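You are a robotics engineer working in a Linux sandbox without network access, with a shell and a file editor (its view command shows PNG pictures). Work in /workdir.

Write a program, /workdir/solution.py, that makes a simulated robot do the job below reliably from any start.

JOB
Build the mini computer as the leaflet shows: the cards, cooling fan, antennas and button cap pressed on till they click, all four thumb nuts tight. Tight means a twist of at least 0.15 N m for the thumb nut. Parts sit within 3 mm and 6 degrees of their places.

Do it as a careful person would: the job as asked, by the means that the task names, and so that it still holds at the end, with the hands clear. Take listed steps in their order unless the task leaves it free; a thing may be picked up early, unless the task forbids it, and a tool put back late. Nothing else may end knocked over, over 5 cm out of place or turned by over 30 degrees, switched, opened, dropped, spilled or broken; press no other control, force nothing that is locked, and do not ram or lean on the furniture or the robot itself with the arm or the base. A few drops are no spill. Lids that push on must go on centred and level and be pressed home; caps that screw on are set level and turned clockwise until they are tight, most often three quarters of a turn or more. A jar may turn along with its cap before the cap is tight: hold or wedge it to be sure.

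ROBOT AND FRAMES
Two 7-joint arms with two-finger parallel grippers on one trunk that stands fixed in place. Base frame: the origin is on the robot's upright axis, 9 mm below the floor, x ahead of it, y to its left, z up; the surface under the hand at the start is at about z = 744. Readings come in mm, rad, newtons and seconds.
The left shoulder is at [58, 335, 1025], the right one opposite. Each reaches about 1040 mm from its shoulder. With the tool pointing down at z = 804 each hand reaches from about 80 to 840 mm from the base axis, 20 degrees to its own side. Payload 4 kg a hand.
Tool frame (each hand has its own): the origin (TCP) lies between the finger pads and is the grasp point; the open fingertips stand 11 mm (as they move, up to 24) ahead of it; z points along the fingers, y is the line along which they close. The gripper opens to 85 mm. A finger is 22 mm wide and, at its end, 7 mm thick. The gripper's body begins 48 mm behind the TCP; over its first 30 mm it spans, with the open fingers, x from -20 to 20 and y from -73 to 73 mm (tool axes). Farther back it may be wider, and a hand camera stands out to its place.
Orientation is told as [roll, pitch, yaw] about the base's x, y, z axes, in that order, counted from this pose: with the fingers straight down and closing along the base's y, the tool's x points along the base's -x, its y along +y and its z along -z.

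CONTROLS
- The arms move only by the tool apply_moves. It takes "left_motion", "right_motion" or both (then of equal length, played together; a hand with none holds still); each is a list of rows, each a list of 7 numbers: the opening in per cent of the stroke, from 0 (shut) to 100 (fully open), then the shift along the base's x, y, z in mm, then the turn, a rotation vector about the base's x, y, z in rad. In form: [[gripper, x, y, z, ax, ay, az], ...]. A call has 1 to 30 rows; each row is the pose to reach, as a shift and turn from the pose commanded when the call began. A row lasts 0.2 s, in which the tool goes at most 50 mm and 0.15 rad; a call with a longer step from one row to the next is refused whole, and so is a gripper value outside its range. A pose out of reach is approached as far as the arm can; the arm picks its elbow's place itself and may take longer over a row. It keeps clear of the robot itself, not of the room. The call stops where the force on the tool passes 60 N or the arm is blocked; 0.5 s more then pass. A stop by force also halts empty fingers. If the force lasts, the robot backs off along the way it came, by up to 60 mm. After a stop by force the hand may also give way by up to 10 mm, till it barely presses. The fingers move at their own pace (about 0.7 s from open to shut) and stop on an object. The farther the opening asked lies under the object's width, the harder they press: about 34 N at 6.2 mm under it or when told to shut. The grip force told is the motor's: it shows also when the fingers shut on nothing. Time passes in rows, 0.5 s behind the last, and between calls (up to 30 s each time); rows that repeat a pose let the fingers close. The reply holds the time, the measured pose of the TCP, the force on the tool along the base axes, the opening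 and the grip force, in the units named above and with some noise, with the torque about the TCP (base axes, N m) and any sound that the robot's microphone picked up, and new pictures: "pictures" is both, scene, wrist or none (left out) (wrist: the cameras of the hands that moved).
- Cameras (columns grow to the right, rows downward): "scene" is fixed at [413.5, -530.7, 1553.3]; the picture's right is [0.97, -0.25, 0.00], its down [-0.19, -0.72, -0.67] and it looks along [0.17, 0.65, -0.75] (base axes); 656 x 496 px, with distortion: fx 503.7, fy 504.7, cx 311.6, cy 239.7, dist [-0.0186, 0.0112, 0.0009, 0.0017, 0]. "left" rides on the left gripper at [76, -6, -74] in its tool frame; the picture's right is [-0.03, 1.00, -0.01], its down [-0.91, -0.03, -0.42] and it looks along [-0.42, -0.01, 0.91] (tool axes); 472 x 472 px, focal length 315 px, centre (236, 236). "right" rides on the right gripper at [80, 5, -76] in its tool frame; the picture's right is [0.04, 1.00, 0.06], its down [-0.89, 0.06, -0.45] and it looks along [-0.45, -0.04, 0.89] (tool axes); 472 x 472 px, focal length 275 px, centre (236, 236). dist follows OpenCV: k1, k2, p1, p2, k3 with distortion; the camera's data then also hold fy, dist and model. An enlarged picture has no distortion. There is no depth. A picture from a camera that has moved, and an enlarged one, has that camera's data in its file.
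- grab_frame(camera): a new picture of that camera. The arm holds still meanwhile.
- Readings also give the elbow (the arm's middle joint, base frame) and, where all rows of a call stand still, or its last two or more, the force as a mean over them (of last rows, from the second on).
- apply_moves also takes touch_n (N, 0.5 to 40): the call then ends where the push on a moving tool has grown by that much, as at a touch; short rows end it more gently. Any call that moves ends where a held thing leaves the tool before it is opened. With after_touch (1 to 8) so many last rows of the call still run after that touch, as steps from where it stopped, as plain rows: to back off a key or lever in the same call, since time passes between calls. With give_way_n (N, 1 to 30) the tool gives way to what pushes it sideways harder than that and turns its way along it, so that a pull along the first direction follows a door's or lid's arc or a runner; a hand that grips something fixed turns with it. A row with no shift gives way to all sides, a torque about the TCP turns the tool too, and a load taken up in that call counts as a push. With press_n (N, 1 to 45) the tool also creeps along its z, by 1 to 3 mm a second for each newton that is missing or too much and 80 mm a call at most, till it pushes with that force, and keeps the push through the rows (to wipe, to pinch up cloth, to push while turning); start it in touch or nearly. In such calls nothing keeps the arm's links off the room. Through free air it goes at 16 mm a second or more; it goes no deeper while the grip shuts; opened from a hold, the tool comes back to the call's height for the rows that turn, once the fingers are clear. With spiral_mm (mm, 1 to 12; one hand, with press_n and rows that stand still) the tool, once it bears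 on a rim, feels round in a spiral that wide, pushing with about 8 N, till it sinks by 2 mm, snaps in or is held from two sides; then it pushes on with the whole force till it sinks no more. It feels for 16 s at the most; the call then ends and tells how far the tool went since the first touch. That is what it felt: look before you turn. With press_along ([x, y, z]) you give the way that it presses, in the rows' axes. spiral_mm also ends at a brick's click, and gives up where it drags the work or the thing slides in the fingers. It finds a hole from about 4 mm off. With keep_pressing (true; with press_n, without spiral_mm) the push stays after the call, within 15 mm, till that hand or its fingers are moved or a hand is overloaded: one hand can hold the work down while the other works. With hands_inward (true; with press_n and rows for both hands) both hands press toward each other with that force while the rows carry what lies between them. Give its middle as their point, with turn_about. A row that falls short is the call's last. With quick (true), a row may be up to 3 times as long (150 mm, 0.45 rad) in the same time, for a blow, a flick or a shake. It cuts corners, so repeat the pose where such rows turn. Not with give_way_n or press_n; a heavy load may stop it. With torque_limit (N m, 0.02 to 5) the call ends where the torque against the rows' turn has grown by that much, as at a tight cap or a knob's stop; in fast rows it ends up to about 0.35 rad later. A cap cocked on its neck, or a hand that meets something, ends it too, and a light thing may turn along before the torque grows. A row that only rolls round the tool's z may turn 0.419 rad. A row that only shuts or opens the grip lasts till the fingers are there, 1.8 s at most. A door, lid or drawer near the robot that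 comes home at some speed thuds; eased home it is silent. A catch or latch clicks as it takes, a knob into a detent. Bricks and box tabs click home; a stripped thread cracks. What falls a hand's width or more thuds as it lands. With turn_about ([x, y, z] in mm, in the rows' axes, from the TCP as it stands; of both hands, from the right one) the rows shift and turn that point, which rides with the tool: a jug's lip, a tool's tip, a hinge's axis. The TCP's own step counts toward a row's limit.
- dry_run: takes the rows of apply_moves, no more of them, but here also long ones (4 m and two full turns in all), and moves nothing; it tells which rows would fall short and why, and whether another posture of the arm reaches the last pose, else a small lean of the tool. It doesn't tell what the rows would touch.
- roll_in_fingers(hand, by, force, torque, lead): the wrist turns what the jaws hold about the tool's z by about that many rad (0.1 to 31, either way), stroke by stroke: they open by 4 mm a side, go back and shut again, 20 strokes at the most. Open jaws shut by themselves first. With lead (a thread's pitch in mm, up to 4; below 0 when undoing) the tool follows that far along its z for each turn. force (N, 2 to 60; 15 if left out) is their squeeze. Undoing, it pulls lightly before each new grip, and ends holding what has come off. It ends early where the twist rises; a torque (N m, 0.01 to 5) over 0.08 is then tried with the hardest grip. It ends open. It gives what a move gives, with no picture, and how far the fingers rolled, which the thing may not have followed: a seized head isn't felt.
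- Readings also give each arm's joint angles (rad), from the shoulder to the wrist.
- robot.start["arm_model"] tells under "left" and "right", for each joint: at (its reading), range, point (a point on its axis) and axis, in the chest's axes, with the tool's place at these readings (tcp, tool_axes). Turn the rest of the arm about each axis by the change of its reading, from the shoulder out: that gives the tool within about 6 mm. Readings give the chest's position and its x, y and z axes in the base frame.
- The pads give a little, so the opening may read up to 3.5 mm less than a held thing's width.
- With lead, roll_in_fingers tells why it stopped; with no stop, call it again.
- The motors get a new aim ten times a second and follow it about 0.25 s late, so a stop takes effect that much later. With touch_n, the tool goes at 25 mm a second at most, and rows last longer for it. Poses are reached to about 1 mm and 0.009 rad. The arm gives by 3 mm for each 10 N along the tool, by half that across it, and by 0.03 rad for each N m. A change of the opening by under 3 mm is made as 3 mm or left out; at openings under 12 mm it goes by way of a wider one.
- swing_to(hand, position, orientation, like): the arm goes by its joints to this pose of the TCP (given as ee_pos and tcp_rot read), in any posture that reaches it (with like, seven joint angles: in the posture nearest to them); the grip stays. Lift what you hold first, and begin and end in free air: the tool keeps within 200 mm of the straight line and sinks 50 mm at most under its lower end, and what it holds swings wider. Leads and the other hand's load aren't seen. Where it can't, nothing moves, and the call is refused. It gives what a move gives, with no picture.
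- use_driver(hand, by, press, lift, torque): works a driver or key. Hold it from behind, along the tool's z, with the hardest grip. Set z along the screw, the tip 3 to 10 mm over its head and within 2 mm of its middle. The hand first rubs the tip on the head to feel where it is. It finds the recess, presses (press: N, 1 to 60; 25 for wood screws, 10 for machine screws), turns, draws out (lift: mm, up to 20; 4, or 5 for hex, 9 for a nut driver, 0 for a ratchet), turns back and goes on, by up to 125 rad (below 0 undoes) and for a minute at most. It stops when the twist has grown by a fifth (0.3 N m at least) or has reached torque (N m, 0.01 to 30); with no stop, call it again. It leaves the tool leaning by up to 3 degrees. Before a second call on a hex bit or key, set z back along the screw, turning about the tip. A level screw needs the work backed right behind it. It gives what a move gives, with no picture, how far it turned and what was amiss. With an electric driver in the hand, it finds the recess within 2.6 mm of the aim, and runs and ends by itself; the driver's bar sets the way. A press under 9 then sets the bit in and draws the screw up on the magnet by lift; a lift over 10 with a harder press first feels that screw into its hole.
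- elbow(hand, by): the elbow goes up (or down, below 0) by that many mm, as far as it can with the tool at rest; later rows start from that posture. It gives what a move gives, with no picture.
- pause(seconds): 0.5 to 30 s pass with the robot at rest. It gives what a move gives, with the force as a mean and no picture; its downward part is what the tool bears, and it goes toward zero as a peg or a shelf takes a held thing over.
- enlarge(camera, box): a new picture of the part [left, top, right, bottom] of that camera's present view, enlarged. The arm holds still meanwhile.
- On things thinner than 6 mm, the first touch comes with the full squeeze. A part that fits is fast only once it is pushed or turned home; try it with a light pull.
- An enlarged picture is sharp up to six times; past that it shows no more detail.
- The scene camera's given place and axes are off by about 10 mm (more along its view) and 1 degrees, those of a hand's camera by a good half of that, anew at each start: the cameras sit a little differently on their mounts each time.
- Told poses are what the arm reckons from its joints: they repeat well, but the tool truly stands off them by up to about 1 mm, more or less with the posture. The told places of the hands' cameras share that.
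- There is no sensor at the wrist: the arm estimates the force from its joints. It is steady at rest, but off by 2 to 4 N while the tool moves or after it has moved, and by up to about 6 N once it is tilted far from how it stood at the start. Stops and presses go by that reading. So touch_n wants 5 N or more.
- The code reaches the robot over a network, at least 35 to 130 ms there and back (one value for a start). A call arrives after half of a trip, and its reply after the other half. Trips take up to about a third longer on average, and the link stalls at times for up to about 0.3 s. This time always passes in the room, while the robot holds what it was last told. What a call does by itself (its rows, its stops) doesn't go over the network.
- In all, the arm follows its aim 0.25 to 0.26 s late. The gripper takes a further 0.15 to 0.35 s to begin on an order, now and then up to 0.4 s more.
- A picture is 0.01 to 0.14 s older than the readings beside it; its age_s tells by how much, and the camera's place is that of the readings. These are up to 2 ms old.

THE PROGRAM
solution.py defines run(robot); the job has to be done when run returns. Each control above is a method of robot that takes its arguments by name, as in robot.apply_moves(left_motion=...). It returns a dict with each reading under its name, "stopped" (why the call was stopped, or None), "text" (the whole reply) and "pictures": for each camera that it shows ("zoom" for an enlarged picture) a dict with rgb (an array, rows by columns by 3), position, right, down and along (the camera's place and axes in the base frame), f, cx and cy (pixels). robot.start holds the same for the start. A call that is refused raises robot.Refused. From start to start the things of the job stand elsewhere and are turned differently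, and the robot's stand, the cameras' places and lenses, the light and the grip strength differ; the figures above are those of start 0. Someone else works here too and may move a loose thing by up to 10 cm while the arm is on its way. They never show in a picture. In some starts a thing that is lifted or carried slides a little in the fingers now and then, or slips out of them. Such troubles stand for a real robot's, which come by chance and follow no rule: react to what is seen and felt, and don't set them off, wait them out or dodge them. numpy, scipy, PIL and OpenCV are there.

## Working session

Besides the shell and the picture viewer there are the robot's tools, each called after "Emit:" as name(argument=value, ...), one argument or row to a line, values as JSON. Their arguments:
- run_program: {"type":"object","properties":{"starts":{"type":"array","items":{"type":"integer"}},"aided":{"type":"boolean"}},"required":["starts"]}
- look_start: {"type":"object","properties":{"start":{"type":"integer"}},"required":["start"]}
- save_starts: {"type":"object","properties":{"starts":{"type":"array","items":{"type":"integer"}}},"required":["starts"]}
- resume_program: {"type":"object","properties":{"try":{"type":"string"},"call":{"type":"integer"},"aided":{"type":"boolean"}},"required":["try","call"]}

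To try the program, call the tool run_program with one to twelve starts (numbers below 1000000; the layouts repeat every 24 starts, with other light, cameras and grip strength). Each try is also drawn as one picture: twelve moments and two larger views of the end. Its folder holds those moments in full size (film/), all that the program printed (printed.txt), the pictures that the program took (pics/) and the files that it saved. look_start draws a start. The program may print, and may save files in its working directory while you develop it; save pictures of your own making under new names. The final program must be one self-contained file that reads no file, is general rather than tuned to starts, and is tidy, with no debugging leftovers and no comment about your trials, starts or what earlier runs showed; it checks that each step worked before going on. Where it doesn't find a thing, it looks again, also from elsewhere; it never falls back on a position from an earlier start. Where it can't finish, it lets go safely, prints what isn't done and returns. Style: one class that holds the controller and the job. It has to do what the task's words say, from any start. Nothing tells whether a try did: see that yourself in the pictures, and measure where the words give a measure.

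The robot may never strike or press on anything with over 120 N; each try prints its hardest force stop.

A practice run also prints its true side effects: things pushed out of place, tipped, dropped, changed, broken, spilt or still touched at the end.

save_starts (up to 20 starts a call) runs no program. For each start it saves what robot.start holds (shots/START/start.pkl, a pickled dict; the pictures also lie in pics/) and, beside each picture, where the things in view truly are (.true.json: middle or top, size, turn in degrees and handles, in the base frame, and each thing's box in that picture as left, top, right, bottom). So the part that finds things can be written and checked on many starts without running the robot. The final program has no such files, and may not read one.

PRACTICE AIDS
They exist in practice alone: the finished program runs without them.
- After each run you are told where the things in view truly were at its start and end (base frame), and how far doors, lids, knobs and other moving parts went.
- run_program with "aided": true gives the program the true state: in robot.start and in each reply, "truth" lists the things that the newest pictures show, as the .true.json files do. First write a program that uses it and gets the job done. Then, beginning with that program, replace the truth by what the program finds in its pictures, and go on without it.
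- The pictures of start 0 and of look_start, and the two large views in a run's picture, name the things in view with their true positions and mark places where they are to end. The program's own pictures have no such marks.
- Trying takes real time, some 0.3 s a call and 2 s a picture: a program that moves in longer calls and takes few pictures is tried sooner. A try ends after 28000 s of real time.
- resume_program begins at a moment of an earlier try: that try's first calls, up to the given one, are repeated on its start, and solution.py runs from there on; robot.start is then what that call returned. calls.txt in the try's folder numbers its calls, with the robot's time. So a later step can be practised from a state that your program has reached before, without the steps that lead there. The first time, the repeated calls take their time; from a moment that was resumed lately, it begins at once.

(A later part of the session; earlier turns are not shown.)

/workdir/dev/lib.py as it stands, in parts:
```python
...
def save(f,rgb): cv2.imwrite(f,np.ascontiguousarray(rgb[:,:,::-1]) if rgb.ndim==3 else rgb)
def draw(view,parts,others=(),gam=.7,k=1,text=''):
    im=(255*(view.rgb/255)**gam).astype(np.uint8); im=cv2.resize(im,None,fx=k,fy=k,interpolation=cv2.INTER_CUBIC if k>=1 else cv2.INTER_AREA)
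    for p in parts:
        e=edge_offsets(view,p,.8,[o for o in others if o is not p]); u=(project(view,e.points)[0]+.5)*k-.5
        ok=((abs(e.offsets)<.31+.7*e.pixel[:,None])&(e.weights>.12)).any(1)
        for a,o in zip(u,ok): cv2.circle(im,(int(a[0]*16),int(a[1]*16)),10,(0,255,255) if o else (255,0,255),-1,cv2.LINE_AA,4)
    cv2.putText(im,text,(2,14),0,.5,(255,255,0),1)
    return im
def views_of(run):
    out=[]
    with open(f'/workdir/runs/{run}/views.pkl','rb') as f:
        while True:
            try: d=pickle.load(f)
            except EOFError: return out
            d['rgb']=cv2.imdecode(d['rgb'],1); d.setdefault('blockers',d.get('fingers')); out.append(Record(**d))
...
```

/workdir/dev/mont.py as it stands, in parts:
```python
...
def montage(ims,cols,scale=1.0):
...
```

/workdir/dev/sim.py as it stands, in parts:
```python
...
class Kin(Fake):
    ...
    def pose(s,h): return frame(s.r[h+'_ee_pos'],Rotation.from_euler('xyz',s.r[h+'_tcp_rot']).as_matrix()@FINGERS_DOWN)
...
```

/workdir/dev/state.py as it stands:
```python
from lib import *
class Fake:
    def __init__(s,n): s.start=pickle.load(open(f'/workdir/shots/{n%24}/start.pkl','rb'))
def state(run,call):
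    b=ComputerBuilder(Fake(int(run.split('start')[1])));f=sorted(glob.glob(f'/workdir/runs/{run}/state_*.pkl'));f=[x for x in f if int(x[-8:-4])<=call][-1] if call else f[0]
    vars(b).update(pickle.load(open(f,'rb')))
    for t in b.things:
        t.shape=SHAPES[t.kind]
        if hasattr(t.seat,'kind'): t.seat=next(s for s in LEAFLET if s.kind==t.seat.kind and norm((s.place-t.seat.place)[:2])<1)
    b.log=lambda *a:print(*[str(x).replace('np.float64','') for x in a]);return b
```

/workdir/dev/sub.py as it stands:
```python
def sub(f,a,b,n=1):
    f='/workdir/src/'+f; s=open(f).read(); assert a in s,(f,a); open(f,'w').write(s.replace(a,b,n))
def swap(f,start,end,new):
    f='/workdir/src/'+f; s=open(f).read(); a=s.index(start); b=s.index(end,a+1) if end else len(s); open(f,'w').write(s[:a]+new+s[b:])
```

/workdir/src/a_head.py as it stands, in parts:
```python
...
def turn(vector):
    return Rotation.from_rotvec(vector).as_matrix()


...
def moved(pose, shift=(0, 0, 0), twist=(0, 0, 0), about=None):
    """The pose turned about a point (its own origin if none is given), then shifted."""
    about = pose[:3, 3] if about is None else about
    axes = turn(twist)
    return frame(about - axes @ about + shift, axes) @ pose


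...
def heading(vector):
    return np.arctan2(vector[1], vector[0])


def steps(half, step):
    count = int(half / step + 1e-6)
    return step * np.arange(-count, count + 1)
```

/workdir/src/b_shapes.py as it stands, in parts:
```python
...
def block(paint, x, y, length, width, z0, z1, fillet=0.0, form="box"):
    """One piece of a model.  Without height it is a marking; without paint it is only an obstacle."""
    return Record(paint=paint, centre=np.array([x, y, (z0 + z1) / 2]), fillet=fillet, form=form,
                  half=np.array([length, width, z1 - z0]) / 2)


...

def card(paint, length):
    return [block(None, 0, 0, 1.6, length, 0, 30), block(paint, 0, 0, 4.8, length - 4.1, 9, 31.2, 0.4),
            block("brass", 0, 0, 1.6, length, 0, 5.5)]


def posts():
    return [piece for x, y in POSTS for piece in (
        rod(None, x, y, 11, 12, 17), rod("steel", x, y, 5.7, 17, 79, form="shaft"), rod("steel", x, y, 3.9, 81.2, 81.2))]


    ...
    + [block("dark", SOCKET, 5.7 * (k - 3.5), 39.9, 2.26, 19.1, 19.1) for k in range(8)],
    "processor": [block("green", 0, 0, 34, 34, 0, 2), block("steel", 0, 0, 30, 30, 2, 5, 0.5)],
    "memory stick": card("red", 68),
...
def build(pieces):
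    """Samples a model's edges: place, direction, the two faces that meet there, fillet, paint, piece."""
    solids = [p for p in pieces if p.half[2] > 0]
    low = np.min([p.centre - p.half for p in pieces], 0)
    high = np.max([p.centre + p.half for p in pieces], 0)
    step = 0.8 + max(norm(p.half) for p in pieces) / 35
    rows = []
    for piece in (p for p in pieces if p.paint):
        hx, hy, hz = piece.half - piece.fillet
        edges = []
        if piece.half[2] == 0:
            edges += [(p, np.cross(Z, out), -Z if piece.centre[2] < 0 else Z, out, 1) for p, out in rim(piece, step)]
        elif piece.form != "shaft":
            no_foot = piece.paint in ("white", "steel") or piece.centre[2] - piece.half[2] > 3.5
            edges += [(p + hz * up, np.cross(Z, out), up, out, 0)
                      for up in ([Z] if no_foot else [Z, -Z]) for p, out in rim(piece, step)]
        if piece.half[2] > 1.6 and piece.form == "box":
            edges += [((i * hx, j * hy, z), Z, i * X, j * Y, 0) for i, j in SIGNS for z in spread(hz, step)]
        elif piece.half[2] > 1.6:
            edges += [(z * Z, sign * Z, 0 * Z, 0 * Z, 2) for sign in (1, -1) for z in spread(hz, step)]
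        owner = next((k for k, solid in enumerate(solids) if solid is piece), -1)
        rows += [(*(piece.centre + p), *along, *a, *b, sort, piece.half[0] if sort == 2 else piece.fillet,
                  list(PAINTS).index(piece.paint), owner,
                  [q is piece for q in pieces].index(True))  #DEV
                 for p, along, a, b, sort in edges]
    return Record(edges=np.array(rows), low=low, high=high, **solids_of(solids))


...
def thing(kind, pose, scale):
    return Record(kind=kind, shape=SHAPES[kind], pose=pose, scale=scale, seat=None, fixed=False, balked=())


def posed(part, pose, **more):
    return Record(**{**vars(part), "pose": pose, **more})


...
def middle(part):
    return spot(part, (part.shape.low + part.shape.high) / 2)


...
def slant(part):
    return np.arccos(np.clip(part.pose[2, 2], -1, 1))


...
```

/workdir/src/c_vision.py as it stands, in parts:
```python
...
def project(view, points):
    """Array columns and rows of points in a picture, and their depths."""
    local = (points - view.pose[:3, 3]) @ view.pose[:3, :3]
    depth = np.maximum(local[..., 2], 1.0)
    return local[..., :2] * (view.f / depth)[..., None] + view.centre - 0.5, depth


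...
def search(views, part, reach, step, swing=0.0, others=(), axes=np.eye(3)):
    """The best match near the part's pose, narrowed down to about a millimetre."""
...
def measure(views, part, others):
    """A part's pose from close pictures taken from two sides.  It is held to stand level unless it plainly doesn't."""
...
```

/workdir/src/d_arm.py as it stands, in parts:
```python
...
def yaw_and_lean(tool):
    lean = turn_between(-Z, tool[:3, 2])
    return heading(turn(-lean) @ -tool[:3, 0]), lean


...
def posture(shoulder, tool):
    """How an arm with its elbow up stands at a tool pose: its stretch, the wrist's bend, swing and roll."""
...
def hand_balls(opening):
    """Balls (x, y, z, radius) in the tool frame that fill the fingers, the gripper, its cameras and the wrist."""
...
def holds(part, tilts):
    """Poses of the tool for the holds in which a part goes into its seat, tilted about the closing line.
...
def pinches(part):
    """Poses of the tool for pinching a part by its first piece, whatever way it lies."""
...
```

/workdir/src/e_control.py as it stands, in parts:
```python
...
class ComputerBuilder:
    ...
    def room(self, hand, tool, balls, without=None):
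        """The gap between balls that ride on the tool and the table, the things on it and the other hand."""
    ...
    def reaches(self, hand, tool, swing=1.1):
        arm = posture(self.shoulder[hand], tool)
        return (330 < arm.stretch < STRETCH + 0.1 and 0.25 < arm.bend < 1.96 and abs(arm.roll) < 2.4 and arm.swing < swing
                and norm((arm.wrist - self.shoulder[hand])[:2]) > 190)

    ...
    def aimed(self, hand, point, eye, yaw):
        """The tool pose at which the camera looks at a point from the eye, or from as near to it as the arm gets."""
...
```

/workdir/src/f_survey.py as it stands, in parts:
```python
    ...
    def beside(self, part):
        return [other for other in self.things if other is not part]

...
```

View /workdir/view/a.png

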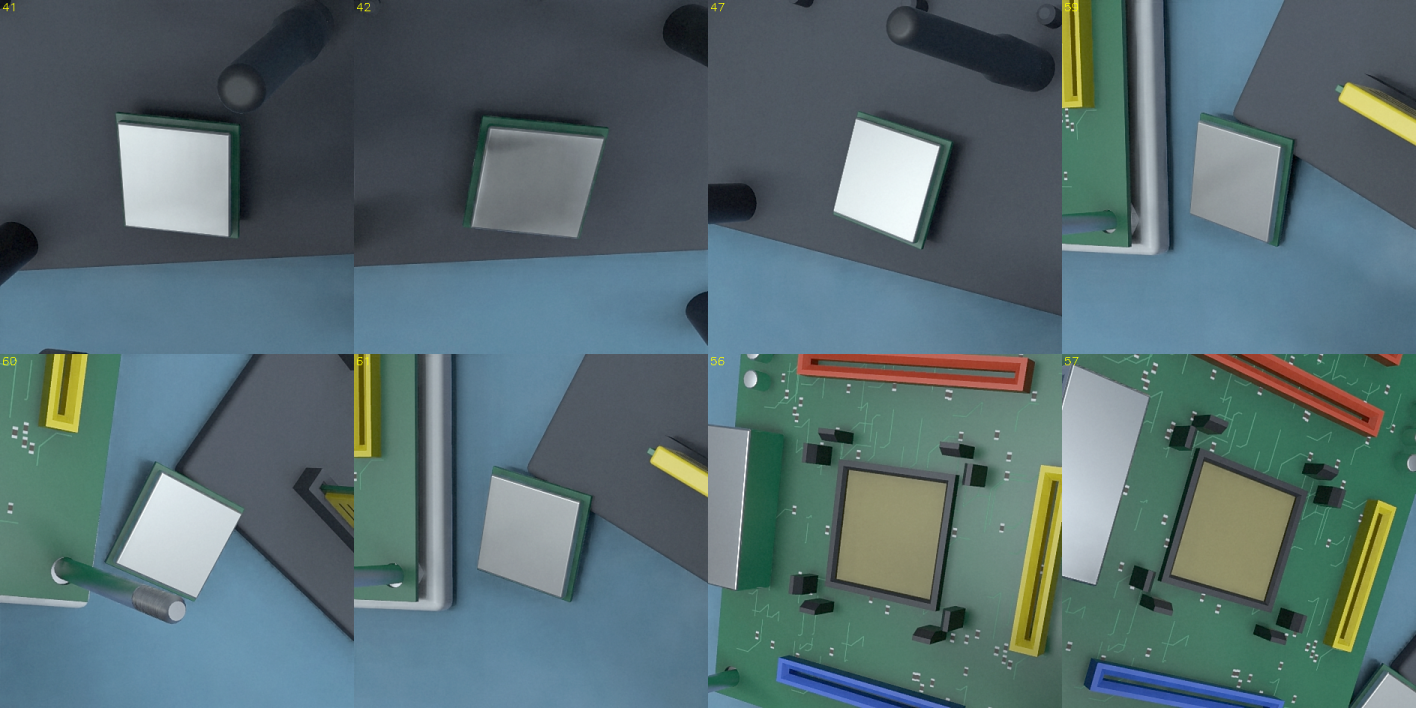

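```bash
cd /workdir/dev && cat > t1.py <<'E'
from state import *
run='023_start10'
b=state(run,105);V=views_of(run);p=b.all('processor')[0]
s=measure(V[41:43],p,b.beside(p));print(s.pose[:3,3]-p.pose[:3,3],s.score,s.quality)
def crop(v,p,k,o=()):
    im=draw(v,[p],o,k=k);c=(project(v,middle(p))[0]*k).astype(int);im=np.pad(im,((400,400),(400,400),(0,0)));return im[c[1]+50:c[1]+750,c[0]+50:c[0]+750]
ims=[crop(v,s,3.2) for v in V[41:43]]
run='023_start9'
b=state(run,153);V=views_of(run);p=[t for t in b.all('memory stick') if not t.seat][0]
ims+=[crop(v,p,2.6) for v in V[47:49]]
save('/workdir/view/a.png',montage(ims,2,1))
E
python3 t1.py
```

```text
[-0.294 -0.392  0.963] 0.45463913404024564 0.676923076923077
```

View /workdir/view/a.png

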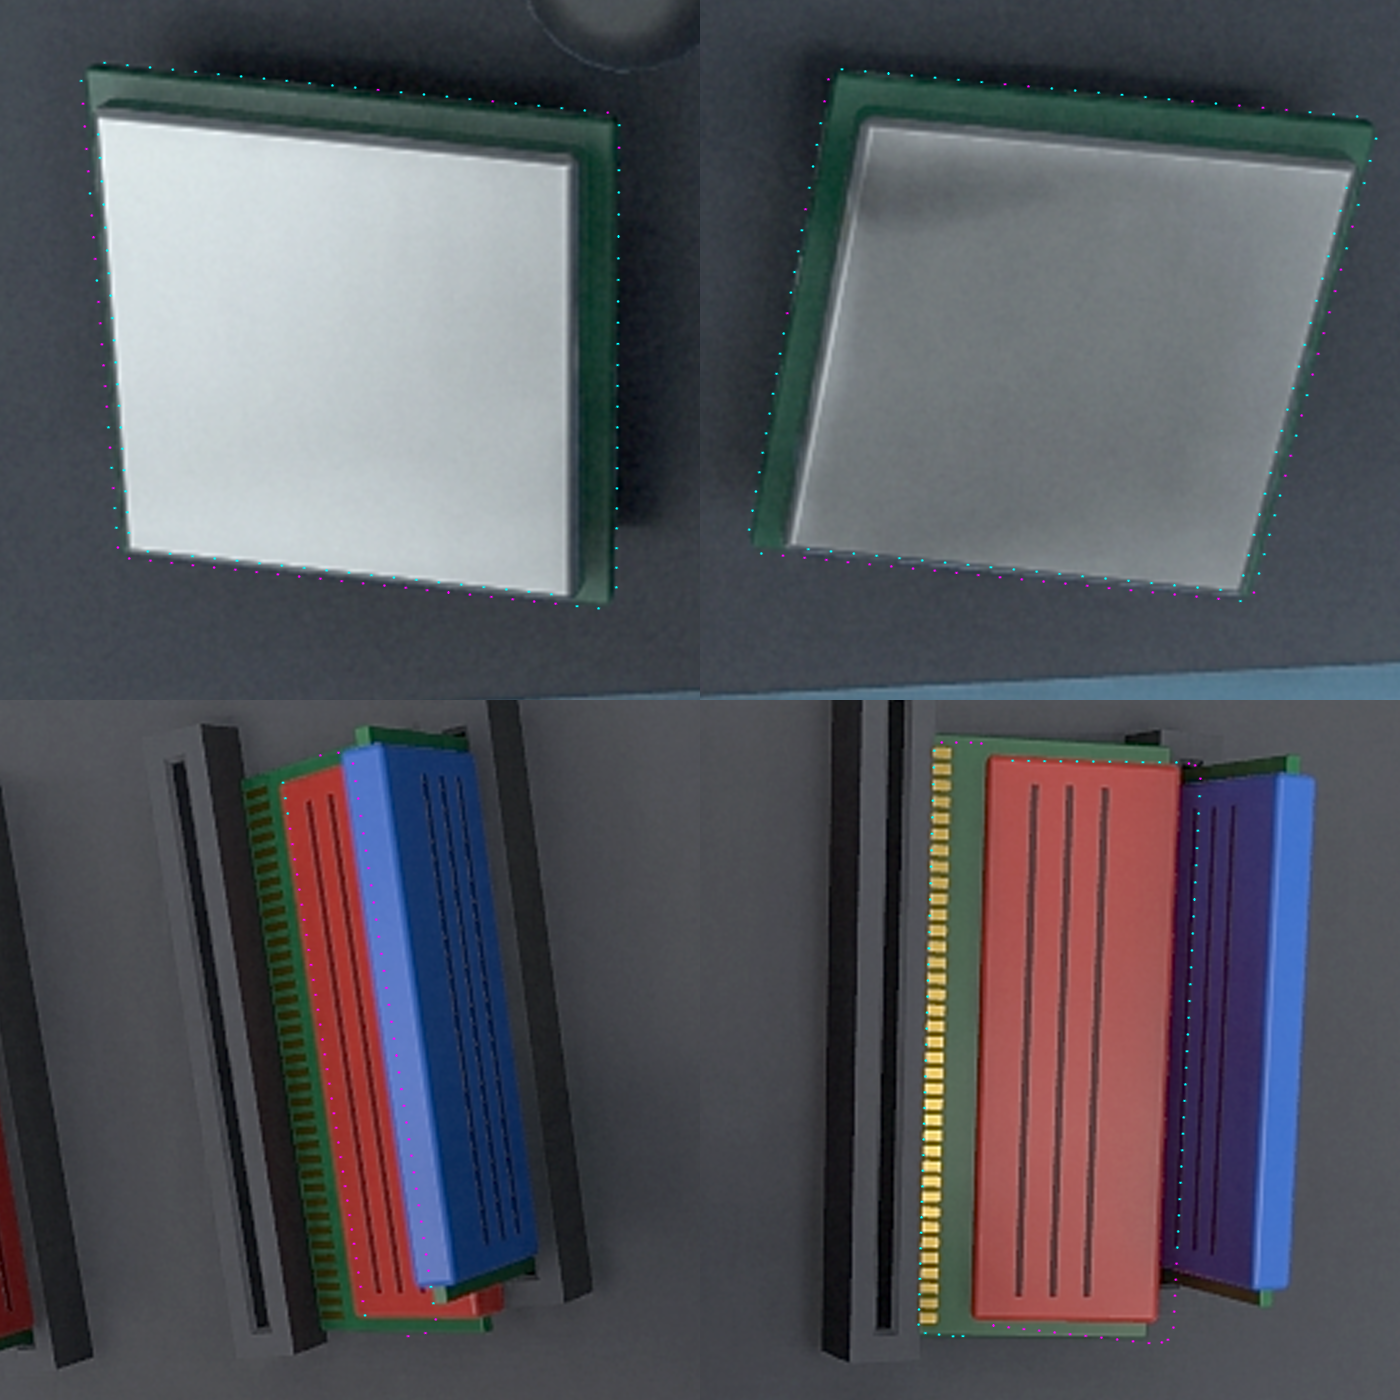

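```bash
cd /workdir/dev && cat > e.py <<'E'
from sub import *
swap('b_shapes.py','def card(','def posts','''def card(paint, length):
    return [block("green", 0, 0, 1.6, length, 0, 30), block(paint, 0, 0, 4.8, length - 4.1, 9, 31.2, 0.4),
            block("brass", 0, 0, 1.7, length - 3, 0.4, 3.1)]


''')
sub('b_shapes.py','''block("steel", 0, 0, 30, 30, 2, 5, 0.5)],''','''block(None, 0, 0, 30, 30, 2, 4.7),
                  block("steel", 0, 0, 29.6, 29.6, 5, 5)],''')
E
python3 e.py; cat > t_dim.py <<'E'
from state import *
# residuals per piece for the close-up pairs of a kind
kind=sys.argv[1];rows=[]
for run in sys.argv[2:]:
    V=views_of(run)
    for l in open(f'/workdir/runs/{run}/log.txt'):
        m=re.match(r'\[(\d+) v(\d+)\] (look|seated) '+kind,l)
        if not m: continue
        n=int(m[2])-(m[3]=='seated');vs=V[n-1:n+1];T=[thing(*t) for t in vs[0].things]
        c=[t for t in T if t.kind==kind]
        if not c: continue
        p=min(c,key=lambda t:norm(project(vs[0],middle(t))[0]-236))
        if slant(p)>.3: continue
        o=[t for t in T if t is not p];s=measure(vs,p,o);e=s.edge;E=s.shape.edges[e.index];r={}
        for k,ms in zip([(int(a[16]),'xyz'[abs(a[3:6]).argmax()],round(a[2]) if abs(a[5])<.5 else -1) for a in E],e.miss): r.setdefault(k,[]).append(ms)
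        print(run,m[3],middle(s)-middle(p),round(s.score,2),round(s.quality,2),' '.join(f"{k[0]}{k[1]}{k[2]}:{np.median(v) if abs(np.median(v))<3 else 9:.2f}" for k,v in sorted(r.items()) if len(v)>5))
E
python3 t_dim.py processor 023_start4 023_start5 023_start9 023_start10;for k in 'memory stick' 'network card' 'storage card'; do python3 t_dim.py "$k" 023_start4 023_start5 023_start9; done
```

```text
023_start4 look [ 0.391 -0.251 -0.038] 0.49 0.77 0x0:0.02 0x2:-0.18 0y0:0.06 0y2:0.28 2x5:0.10 2y5:0.14
023_start4 seated [0.066 0.197 0.349] 0.54 0.8 0x2:0.33 0y2:0.33 2x5:0.03 2y5:0.11
023_start5 look [ 0.275 -0.067 -0.174] 0.53 0.72 0x0:-0.09 0x2:9.00 0y0:-0.07 0y2:9.00 2x5:0.07 2y5:0.07
023_start5 seated [ 0.45   0.191 -0.39 ] 0.53 0.75 0x2:0.41 0y2:0.43 2x5:0.05 2y5:0.13
023_start9 look [-0.236 -1.027 -0.034] 0.57 0.88 0x0:-0.04 0x2:-0.02 0y0:-0.15 0y2:-0.15 2x5:0.09 2y5:0.07
023_start9 seated [-0.049  0.405 -0.087] 0.54 0.75 0x2:0.06 0y2:9.00 2x5:0.17 2y5:0.09
023_start10 look [-0.261 -0.407  0.898] 0.54 0.76 0x0:-0.14 0x2:0.27 0y0:-0.12 0y2:-0.54 2x5:0.09 2y5:0.02
023_start10 look [0.109 0.048 0.559] 0.54 0.77 0x0:-0.09 0x2:-0.54 0y0:-0.15 0y2:9.00 2x5:0.03 2y5:0.05
023_start4 look [-0.086  0.012  0.174] 0.66 0.99 0z-1:0.01 1y31:0.02 1z-1:-0.02
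023_start4 look [0.63  0.869 0.156] 0.57 0.9 0z-1:0.15 1y31:0.01 1z-1:-0.03
023_start5 look [ 0.063 -0.674 -0.441] 0.52 0.72 0z-1:0.28 1y31:0.04 1z-1:-0.04
023_start5 look [-0.169  0.015 -0.412] 0.59 0.75 0z-1:0.18 1y31:0.03 1z-1:-0.03
023_start9 look [-0.122 -0.644 -0.4  ] 0.66 0.95 0z-1:-0.02 1y31:0.01 1z-1:-0.04
023_start9 look [-0.256 -0.742 -0.549] 0.62 0.94 0z-1:0.00 1y31:-0.00 1z-1:-0.01
023_start9 look [-6. -6.  0.] 0.0 0.0 
023_start9 seated [ 7.8   -4.483  7.162] 0.28 0.44 0y0:9.00 0z-1:9.00 1y31:0.12 1z-1:0.81 2y0:0.11
023_start4 look [ 0.971 -0.297  0.185] 0.7 0.93 0z-1:-0.06 1x31:-0.02 1y31:0.01 1z-1:-0.01
023_start5 look [-0.081 -0.233 -0.491] 0.77 0.99 0z-1:-0.01 1x31:-0.07 1y31:0.01 1z-1:0.05
023_start4 look [ 0.113  0.79  -0.156] 0.42 0.89 0z-1:0.14 1y31:-0.00 1z-1:-0.05
023_start5 look [-1.254  0.558 -0.549] 0.43 0.69 0z-1:0.03 1y31:0.04 1z-1:-0.02
```

```bash
cd /workdir/dev && cat > e.py <<'E'
from sub import *
sub('b_shapes.py','''block(None, 0, 0, 30, 30, 2, 4.7),
                  block("steel", 0, 0, 29.6, 29.6, 5, 5)],''','''block(None, 0, 0, 31.4, 31.4, 2, 5),
                  block("steel", 0, 0, 29.8, 29.8, 5, 5)],''')
sub('b_shapes.py','piece.half[2] > 3.5','piece.half[2] > 10')
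E
python3 e.py; python3 t_dim.py processor 023_start4 023_start5 023_start9 023_start10;for k in 'memory stick' 'network card' 'storage card'; do python3 t_dim.py "$k" 023_start4 023_start5 023_start9; done; cat t_fallen.py drops.py | cut -c1-250
```

```text
023_start4 look [ 0.335 -0.26  -0.201] 0.51 0.74 0x0:-0.01 0x2:-0.14 0y0:0.06 0y2:0.23 2x5:0.04 2y5:0.05
023_start4 seated [0.007 0.218 0.187] 0.54 0.77 0x2:9.00 0y2:9.00 2x5:0.08 2y5:0.02
023_start5 look [ 0.226 -0.023 -0.343] 0.54 0.72 0x0:-0.15 0x2:9.00 0y0:-0.05 0y2:-0.29 2x5:0.05 2y5:0.00
023_start5 seated [ 0.385  0.214 -0.472] 0.53 0.88 0x2:0.29 0y2:0.16 2x5:0.16 2y5:-0.09
023_start9 look [-0.322 -1.016 -0.106] 0.61 0.86 0x0:-0.04 0x2:0.03 0y0:-0.08 2x5:0.02 2y5:-0.00
023_start9 seated [-0.099  0.394 -0.179] 0.66 0.89 0x2:0.13 2x5:0.03 2y5:0.01
023_start10 look [-0.305 -0.374  0.777] 0.54 0.76 0x0:-0.16 0x2:9.00 0y0:-0.10 0y2:-0.53 2x5:0.01 2y5:-0.05
023_start10 look [0.073 0.075 0.474] 0.54 0.76 0x0:-0.06 0x2:-0.53 0y0:-0.18 0y2:9.00 2x5:-0.02 2y5:0.01
023_start4 look [-0.084  0.015  0.196] 0.68 1.0 0z-1:-0.00 1y9:-0.01 1y31:0.01 1z-1:-0.02
023_start4 look [0.648 0.892 0.193] 0.62 0.94 0z-1:0.11 1y9:0.01 1y31:0.00 1z-1:-0.03
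023_start5 look [ 0.104 -0.428 -0.291] 0.59 0.8 0z-1:0.01 1y9:0.12 1y31:0.20 1z-1:0.01
023_start5 look [-0.154  0.044 -0.324] 0.63 0.82 0z-1:0.15 1y9:-0.00 1y31:0.02 1z-1:-0.02
023_start9 look [-0.165 -0.482 -0.356] 0.67 0.98 0z-1:-0.04 1y9:-0.04 1y31:-0.00 1z-1:-0.04
023_start9 look [-0.293 -0.588 -0.552] 0.66 0.97 0z-1:0.00 1y9:-0.21 1y31:-0.01 1z-1:-0.02
023_start9 look [-6. -6.  0.] 0.0 0.0 
023_start9 seated [4.227 3.218 1.771] 0.28 0.64 0z-1:0.42 1y9:0.28 1y31:0.18 1z-1:9.00
023_start4 look [ 0.953 -0.291  0.223] 0.7 0.95 0z-1:-0.05 1x31:-0.03 1y9:-0.02 1y31:-0.00 1z-1:-0.01
023_start5 look [ 0.051 -0.252 -0.519] 0.77 0.98 0z-1:-0.02 1x31:-0.05 1y9:-0.01 1y31:0.00 1z-1:0.00
023_start4 look [ 0.128  0.772 -0.12 ] 0.5 0.93 0z-1:-0.00 1y9:-0.02 1y31:-0.02 1z-1:-0.06
023_start5 look [-1.233  0.582 -0.454] 0.48 0.78 0z-1:0.03 1y9:-0.01 1y31:0.03 1z-1:-0.03
from drops import *
from multiprocessing import Pool
D=list(drops())
def known(d):
    # earlier drops, as the finder or the truth placed them
    return [e for e in D if e.run==d.run and e.call<d.call]
def work(run):
    out=[];extra=[]
    for d in D:
        if d.run!=run or not d.views: continue
        b=d.b;b.log=lambda *a:0;b.things+=extra;t0=time.time()
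        if len(sys.argv)>1 and not re.search(sys.argv[1],d.kind): continue
        F=b.find_fallen(d.kind,d.views,thing('surroundings',frame(b.drop[1]),1.));t=d.true
        if not F: out.append((d.kind,f'{run[-2:]} {d.kind} NONE',None));continue
        p=F[0];c=middle(p);s=f"{run[-2:]} {d.kind[:7]} {p.score:.2f}*{p.quality:.2f}={p.score*p.quality:.2f} t{np.degrees(np.arccos(p.pose[2,2])):.0f}"
        nxt=[q for q in F if norm(middle(q)-c)>12];txt=s+(f' next {nxt[0].score*nxt[0].quality:.2f}' if nxt else '')
        if t: txt+=f" err {(c-t['centre']).round()} true t{t['tilt']} d{abs(t['centre']-b.drop[1])[:2].max():.0f}"
        if p.score*p.quality>.25: extra.append(p)
        v=min(d.views,key=lambda v:norm(project(v,c)[0]-(236,200)));u,z=project(v,c);h=50*v.f/z;k=75/h
        w=Record(**{**vars(v),'rgb':cv2.warpAffine(v.rgb,np.array([[1/k,0,u[0]-h],[0,1/k,u[1]-h]]),(150,150),flags=cv2.WARP_INVERSE_MAP+cv2.INTER_CUBIC),'f':v.f*k,'centre':(v.centre-.5-u+h)*k+.5})
        im=draw(w,[p]);cv2.putText(im,f"{run[-2:]} {p.score*p.quality:.2f} t{np.degrees(np.arccos(p.pose[2,2])):.0f}",(1,10),0,.38,(255,255,0),1)
        out.append((d.kind,txt+f' {time.time()-t0:.0f}s',im))
    return out
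R=sorted(sum(Pool(4).map(work,sorted({d.run for d in D})),[]),key=lambda r:r[0])
print('\n'.join(r[1] for r in R));save('/workdir/view/a.png',montage([r[2] for r in R if r[2] is not None],10,1))
from state import *
def drops(runs=('020_start11','020_start16','020_start19','020_start20')):
    for run in runs:
        V=views_of(run);L=open(f'/workdir/runs/{run}/log.txt').read()
        for m in re.finditer(r'\[(\d+) v(\d+)\] DROP',L):
            n=int(m[2]);b=state(run,int(m[1]));k=b.drop[0]
            W=[]
            for v in V[n+1:n+4]:
                if v.width<80 or abs(v.f-b.focal[v.hand])>1: break
                W.append(v)
            before={}
            for v in V[:n+1]:
                for t in v.truth or []:
                    if t['name']==k: before[tuple(t['centre'])]=t
            T=[t for v in W for t in v.truth or [] if t['name']==k]
            new=[t for t in T if min(norm(np.subtract(t['centre'],c)) for c in before)>2.5] or [t for t in T if STOCK[k]==1]
            yield Record(run=run,call=int(m[1]),n=n,b=b,kind=k,views=W,true=new[-1] if new else None,V=V)
if __name__=='__main__':
    out=[]
    for d in drops():
        t=d.true
        if not t: print(d.run[-2:],d.kind,'not in view',len(d.views));continue
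        c=np.array(t['centre']);vs=[v for v in d.views if in_picture(v,project(v,c)[0],10)]
        if not vs: print(d.run,d.kind,'edge');continue
        v=min(vs,key=lambda v:norm(project(v,c)[0]-(236,200)));u,z=project(v,c);h=55*v.f/z
        im=cv2.warpAffine(draw(v,[]),np.array([[h/75,0,u[0]-h],[0,h/75,u[1]-h]]),(150,150),flags=cv2.WARP_INVERSE_MAP+cv2.INTER_CUBIC)
        cv2.putText(im,f"{d.run[-2:]} {d.kind[:7]} t{t['tilt']} d{norm(c[:2]-d.b.drop[1][:2]):.0f}",(1,10),0,.38,(255,255,0),1);out.append((d.kind,im))
    save('/workdir/view/a.png',montage([i for k,i in sorted(out,key=lambda a:a[0])],10,1))
```

```bash
cd /workdir/dev && cat > t1.py <<'E'
from state import *
for run,call in (('023_start4',317),('022_start4',58),('020_start4',100)):
    b=state(run,call);p=max(b.all('spacer'),key=lambda p:p.pose[0,3]);L=b.all('leaflet')[0];p.balked=()
    print(run,L.pose[:3,3],heading(L.pose[:3,1])*57.3,L.score,'spacer',p.pose[:3,3],at(inv(L.pose),p.pose[:3,3]),b.table.pose[:3,3])
b=state('023_start4',317);p=max(b.all('spacer'),key=lambda p:p.pose[0,3]);L=b.all('leaflet')[0]
R=[]
for w in [*holds(p,steps(1.2,.15)),*pinches(p)]:
    h='right'
    if b.reaches(h,w.tool):
        bl=hand_balls(w.width+9);R.append((round(b.room(h,w.tool,bl,p),1),round(b.room(h,moved(w.tool,150*Z),bl)),round(posture(b.shoulder[h],moved(w.tool,30*Z)).stretch),*np.round(yaw_and_lean(w.tool)[1][:2],2),round(yaw_and_lean(w.tool)[0],2),w.tries))
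for r in sorted(R,reverse=True)[:8]: print(*r)
V=views_of('023_start4')
for v in V[:8]: v.pose=v.told@b.correction[v.hand];v.blockers=v.blockers[:1]
save('/workdir/view/a.png',montage([draw(v,[L,p]) for v in [V[1],V[2],V[5],V[101],V[102],V[104]]],3,1))
E
python3 t1.py
```

```text
023_start4 [807.29  -22.025 736.   ] 87.55078551099665 0.46004131836135215 spacer [ 898.554 -258.105  728.916] [  44.513 -231.953  -91.266] [625.104 117.44  736.   ]
022_start4 [807.055 -22.359 736.   ] 87.53382405683492 0.45246061766820567 spacer [ 898.425 -257.889  728.817] [  44.502 -231.368  -91.446] [629.024 117.44  736.   ]
020_start4 [807.617 -21.653 736.   ] 87.55289464958113 0.4606490768795091 spacer [ 898.796 -258.129  728.806] [  44.379 -232.355  -91.255] [629.584 118.08  736.   ]
-0.5 6 644 0.45 -0.64 0.61 0
-0.5 6 644 0.45 -0.64 -2.53 0
-2.0 4 646 0.45 -0.64 0.61 0
-2.0 4 646 0.45 -0.64 -2.53 0
-3.0 11 726 0.78 -0.45 1.05 2
-3.0 11 726 0.78 -0.45 -2.09 2
-3.0 8 727 0.78 -0.45 1.05 2
-3.0 8 727 0.78 -0.45 -2.09 2
```

View /workdir/view/a.png

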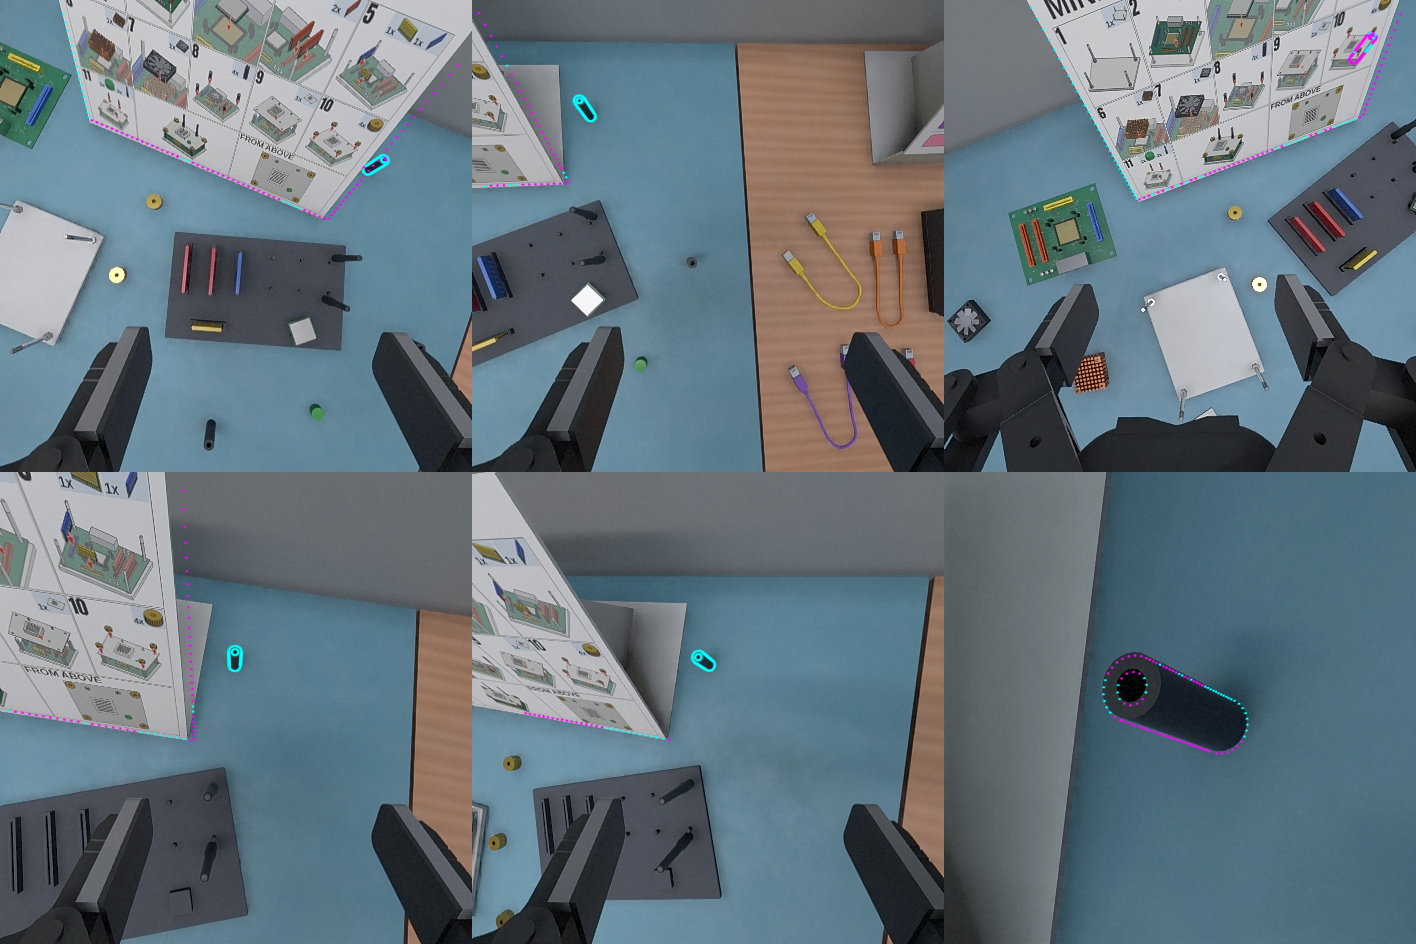

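```bash
cd /workdir/dev && cat > t1.py <<'E'
from state import *
for run in ('023_start4','023_start5','023_start9','023_start10','020_start11','020_start16','020_start19','020_start20'):
    b=state(run,0);L=b.all('leaflet')[0];V=views_of(run)[:8]
    for v in V: v.pose=v.told@b.correction[v.hand];v.blockers=v.blockers[:1]
    out=[]
    for sc in (.96,.97,.98,.99,1.,1.01):
        s=posed(L,moved(L.pose,(b.table_z-L.pose[2,3])*Z),scale=sc);s=search(V,s,30,5,.05);s=fit(V,s,(5,5,1,0,.03,.02),6,axes=turn(heading(s.pose[:3,0])*Z).T);out.append((round(s.quality,2),sc,round(slant(s)*57.3,1),(s.pose-L.pose)[:3,3].round(1),round(s.pose[2,3]-b.table_z,1)))
    print(run,round(b.scale,3),*max(out,key=lambda o:o[0]),[float(o[0]) for o in out])
E
python3 t1.py
```

```text
023_start4 1.007 1.0 0.98 59.8 [-1.9  4.2 -3. ] 4.0 [0.78, 0.87, 1.0, 0.76, 0.67, 0.77]
023_start5 0.953 0.86 1.0 58.1 [-4.5 11.4  0. ] 6.0 [0.79, 0.8, 0.82, 0.81, 0.86, 0.84]
023_start9 0.954 0.84 1.01 59.3 [-3.1  2.3  6.4] 2.9 [0.81, 0.82, 0.82, 0.81, 0.82, 0.84]
023_start10 0.964 0.9 1.01 57.7 [ 4.  -1.6  7.7] 5.4 [0.79, 0.79, 0.79, 0.88, 0.81, 0.9]
020_start11 1.018 1.0 0.98 60.4 [ 1.2 -3.9  4.2] 3.6 [0.81, 0.74, 1.0, 0.89, 0.76, 0.76]
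020_start16 1.034 1.0 0.98 60.0 [-1.9  1.1  3.1] 3.3 [0.78, 0.78, 1.0, 0.89, 0.78, 0.77]
020_start19 0.96 0.97 1.01 60.5 [-3.4 -8.9  3.7] 5.4 [0.81, 0.82, 0.81, 0.85, 0.79, 0.97]
020_start20 0.938 0.98 0.97 59.1 [-1.1 10.  -4. ] 6.1 [0.76, 0.98, 0.83, 0.75, 0.74, 0.74]
```

```bash
cd /workdir/dev && cat sim.py dry.py t_dry2.py | cut -c1-280; cat > t1.py <<'E'
from state import *
V=views_of('023_start10')
for i in (47,48,49,56,57,58,59,60,61,62,63,64): print(i,V[i].hand,V[i].pose[:3,3].round(),yaw_and_lean(V[i].tool))
b=state('023_start10',147);point=np.array([589,-179,745.]);hand='right'
for angle in (0,1.6,-1.6,.8,-.8):
    eye = point * (1, 1, 0) + turn((heading(b.shoulder[hand] - point) + angle) * Z) @ (115, 0, 945);t=b.aimed(hand,point,eye,0);a=posture(b.shoulder[hand],t)
    print(angle,b.reaches(hand,t),b.room(hand,t,hand_balls(85)),a.stretch,a.bend,a.swing,a.roll)
E
python3 t1.py
```

```text
# kinematic stand-in for the robot: moves are perfect, no pictures
from state import *
class Kin(Fake):
    class Refused(Exception): pass
    def __init__(s,n):
        super().__init__(n); s.r={k:v for k,v in s.start.items() if k!='pictures'}; s.arm={h:arm_model(s.start,h) for h in HANDS}; s.n=0
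    def pose(s,h): return frame(s.r[h+'_ee_pos'],Rotation.from_euler('xyz',s.r[h+'_tcp_rot']).as_matrix()@FINGERS_DOWN)
    def apply_moves(s,**a):
        for h in HANDS:
            if h+'_motion' in a:
                o=s.pose(h);P=[moved(o,r[1:4],r[4:]) for r in a[h+'_motion']]
                for p,l in zip(P,[o]+P): assert norm((p-l)[:3,3])<50 and norm(turn_of(p@inv(l)))<.15
                Q=[moved(l,t*(p-l)[:3,3],t*turn_of(p@inv(l))) for p,l in zip(P,[o]+P) for t in (.5,1)]
                q,e=rehearse(s.arm[h],np.array(s.r[h+'_joint angles']),Q)
                s.r={**s.r,h+'_ee_pos':P[-1][:3,3],h+'_tcp_rot':Rotation.from_matrix(P[-1][:3,:3]@FINGERS_DOWN).as_euler('xyz'),h+'_joint angles':q[-1],h+'_elbow':e[-1],h+'_grip_width':a[h+'_motion'][-1][0]*.85}
        return {**s.r,'stopped':None,'text':''}
    def elbow(s,hand,by):
        q=np.array(s.r[hand+'_joint angles']);p=s.pose(hand);z=s.r[hand+'_elbow']
        for it in range(30):
            c=[rehearse(s.arm[hand],q+d*np.array([1,0,1,0,0,0,0]),[p]*3) for d in(.05,-.05)];c=max(c,key=lambda c:c[1][-1][2])
            if c[1][-1][2]<z[2]+.3: break
            q,z=c[0][-1],c[1][-1]
        s.r={**s.r,hand+'_joint angles':q,hand+'_elbow':z};s.n+=1
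        return {**s.r,'stopped':None,'text':''}
ComputerBuilder.trace=lambda *a:0
ComputerBuilder.snapshot=lambda *a:0
if __name__=='__main__':
  for run in ['019_start9','019_start4','019_start11','019_start16','015_start21','015_start3','015_start2','015_start8','009_start1','009_start7','009_start10']:
    V=views_of(run)[:8];b=ComputerBuilder(Kin(int(run.split('start')[1])));it=iter(V);got=[]
    b.log=lambda *a:print('  ',*a) if 'arm' in a[0] else 0
    b.picture=lambda h,*a:next(it,None) or got.append((h[0],np.round(b.reading[h+'_joint angles'][6],1)))
    adjust=lambda *a:0;adjust.info=0;import lib;lib.adjust=adjust
    b.take_stock=lambda v:0
    b.survey();print(run,' '.join(f'{h}{q}' for h,q in got),b.robot.n)
# whole-job dry run on the kinematic stand-in, vision stubbed
from sim import *
import lib
class Kin2(Kin):
    def apply_moves(s,**a):
        r=super().apply_moves(**a);b=s.b
        for h in HANDS:
            if b.opening[h]==0:
                g=b.held[h] or (b.taking if b.taking and b.taking.hand==h else None)
                if g: s.r[h+'_grip_width']=r[h+'_grip_width']=g.width
        if a.get("touch_n") and any(b.opening[h]==0 and not b.held[h] and h+"_motion" in a for h in HANDS): r["stopped"]="touch"
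        if a.get('press_n',0)>20: r['text']='heard: snap'
        return r
    def roll_in_fingers(s,**a): return {**s.r,'stopped':'torque asked','text':''}
def dry(run,call=0,quiet=('plan','grasps','aside','hand over','TROUBLE','tight',"arm can't",'base move')):
    b=state(run,call);b.robot=Kin2(int(run.split('start')[1]));b.robot.b=b;b.reading=b.robot.r;b.taking=None;b.resumed=1
    for t in b.things: t.fixed=False;t.balked=()
    for tray in b.all('tray'):
        if sum(at(inv(tray.pose),middle(p))[0] for p in b.things if p.kind in CARDS and not p.seat)>0: tray.pose=moved(tray.pose,twist=PI*Z)
    b.held={h:None for h in HANDS};b.opening={h:85 for h in HANDS}
    b.log=lambda *a:print('  ',*[np.round(x,2) if isinstance(x,(float,np.ndarray,list)) else x for x in a]) if str(a[0]).startswith(quiet) else 0
    def m(v,p,o): return posed(p,p.pose,score=1,quality=1)
    m.info=();lib.measure=m
    b.picture=lambda h,*a:Record(tool=b.tool(h));lib.fit=lambda v,p,*a,**k:posed(p,p.pose,quality=0,edge=Record(found=[]))
    b.check_hold=b.check_work=lambda h:0;b.locate_work=lambda *a:True
    take=b.take
    def t(g): b.taking=g;take(g);b.taking=None
    b.take=t
    for h in HANDS: b.move(h,b.rest[h]);b.call('elbow',hand=h,by=150)
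    return b
if __name__=='__main__':
    for run in sys.argv[1:]:
        b=dry(run,0,('grasps','aside','hand over','TROUBLE','tight',"arm can't",'base move'));b.done=0;b.last=99;t0=time.time();b.build();print(run,time.time()-t0)
from dry import *
run=sys.argv[1];rng=np.random.default_rng(int(sys.argv[2]))
b=dry(run);b.done=0;b.last=99
co=b.carry_out;seen=set()
def c(step):
    if id(step) not in seen and step.kind in (*CARDS,'spacer','antenna','thumb nut','button cap'):
        seen.add(id(step));L=[p for p in b.all(step.kind) if not p.seat];p=L[0];ax=p.pose[:3,1] if p.kind in CARDS else turn(rng.uniform(0,7)*Z)@X
        ang=PI if p.kind=='button cap' else PI/2*rng.choice([-1,1])*(rng.uniform(.7,1.3) if p.kind in CARDS else 1)
        p.pose=moved(p.pose,rng.normal(0,8,3)*(1,1,0)+60*Z,ang*ax,middle(p))
        while min(clearance(part_balls(p),b.beside(p)),part_balls(p)[:,2].min()-b.table_z)>.2: p.pose=moved(p.pose,-.2*Z)
        print('==',p.kind,middle(p).round());b.loose=lambda k:[p]
    co(step);vars(b).pop("loose",0)
b.carry_out=c;t0=time.time();b.build();print(time.time()-t0)
47 right [ 593. -477.  956.] (np.float64(2.937415216036744), array([ 0.414, -0.294,  0.   ]))
48 right [ 606. -247.  957.] (np.float64(-3.0317705994560793), array([-0.55 , -0.265,  0.   ]))
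49 right [ 594. -478. 1035.] (np.float64(2.9783024458757223), array([ 0.295, -0.287,  0.   ]))
56 right [ 658. -177.  961.] (np.float64(-2.8463447592512674), array([ 0.51 , -0.057,  0.   ]))
57 right [558.  31. 961.] (np.float64(-2.5361184079585186), array([-0.362, -0.5  ,  0.   ]))
58 right [ 658. -176. 1041.] (np.float64(-2.807281539219236), array([ 0.399, -0.112,  0.   ]))
59 right [ 625. -288.  944.] (np.float64(-3.001375832605797), array([ 0.491, -0.137,  0.   ]))
60 right [560. -68. 945.] (np.float64(-2.6989804174650276), array([-0.435, -0.431,  0.   ]))
61 right [ 625. -288. 1024.] (np.float64(-2.9654115403960977), array([ 0.372, -0.176,  0.   ]))
62 right [ 737. -204.  955.] (np.float64(-2.934572520183594), array([ 0.502, -0.106,  0.   ]))
63 right [657.  12. 955.] (np.float64(-2.621248405712336), array([-0.405, -0.456,  0.   ]))
64 right [ 737. -203. 1036.] (np.float64(-2.8955494743169754), array([ 0.38 , -0.152,  0.   ]))
0 False 40.0 215.0909510536033 0.9367419449264532 2.9889896182406064 3.1194909589680186
1.6 True 40.0 470.7124299527204 0.8096582716266334 0.7329447853289366 -0.8170300847348497
-1.6 True 40.0 477.3435501903321 0.9040146318816933 0.820020417504373 0.9176357143788264
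0.8 False 40.0 298.40398852748535 0.5674474522227472 2.0466092916648817 -2.268965477099452
-0.8 False 40.0 311.8585082436194 0.6849091289400542 1.8358224635504623 2.1824104996173275
```

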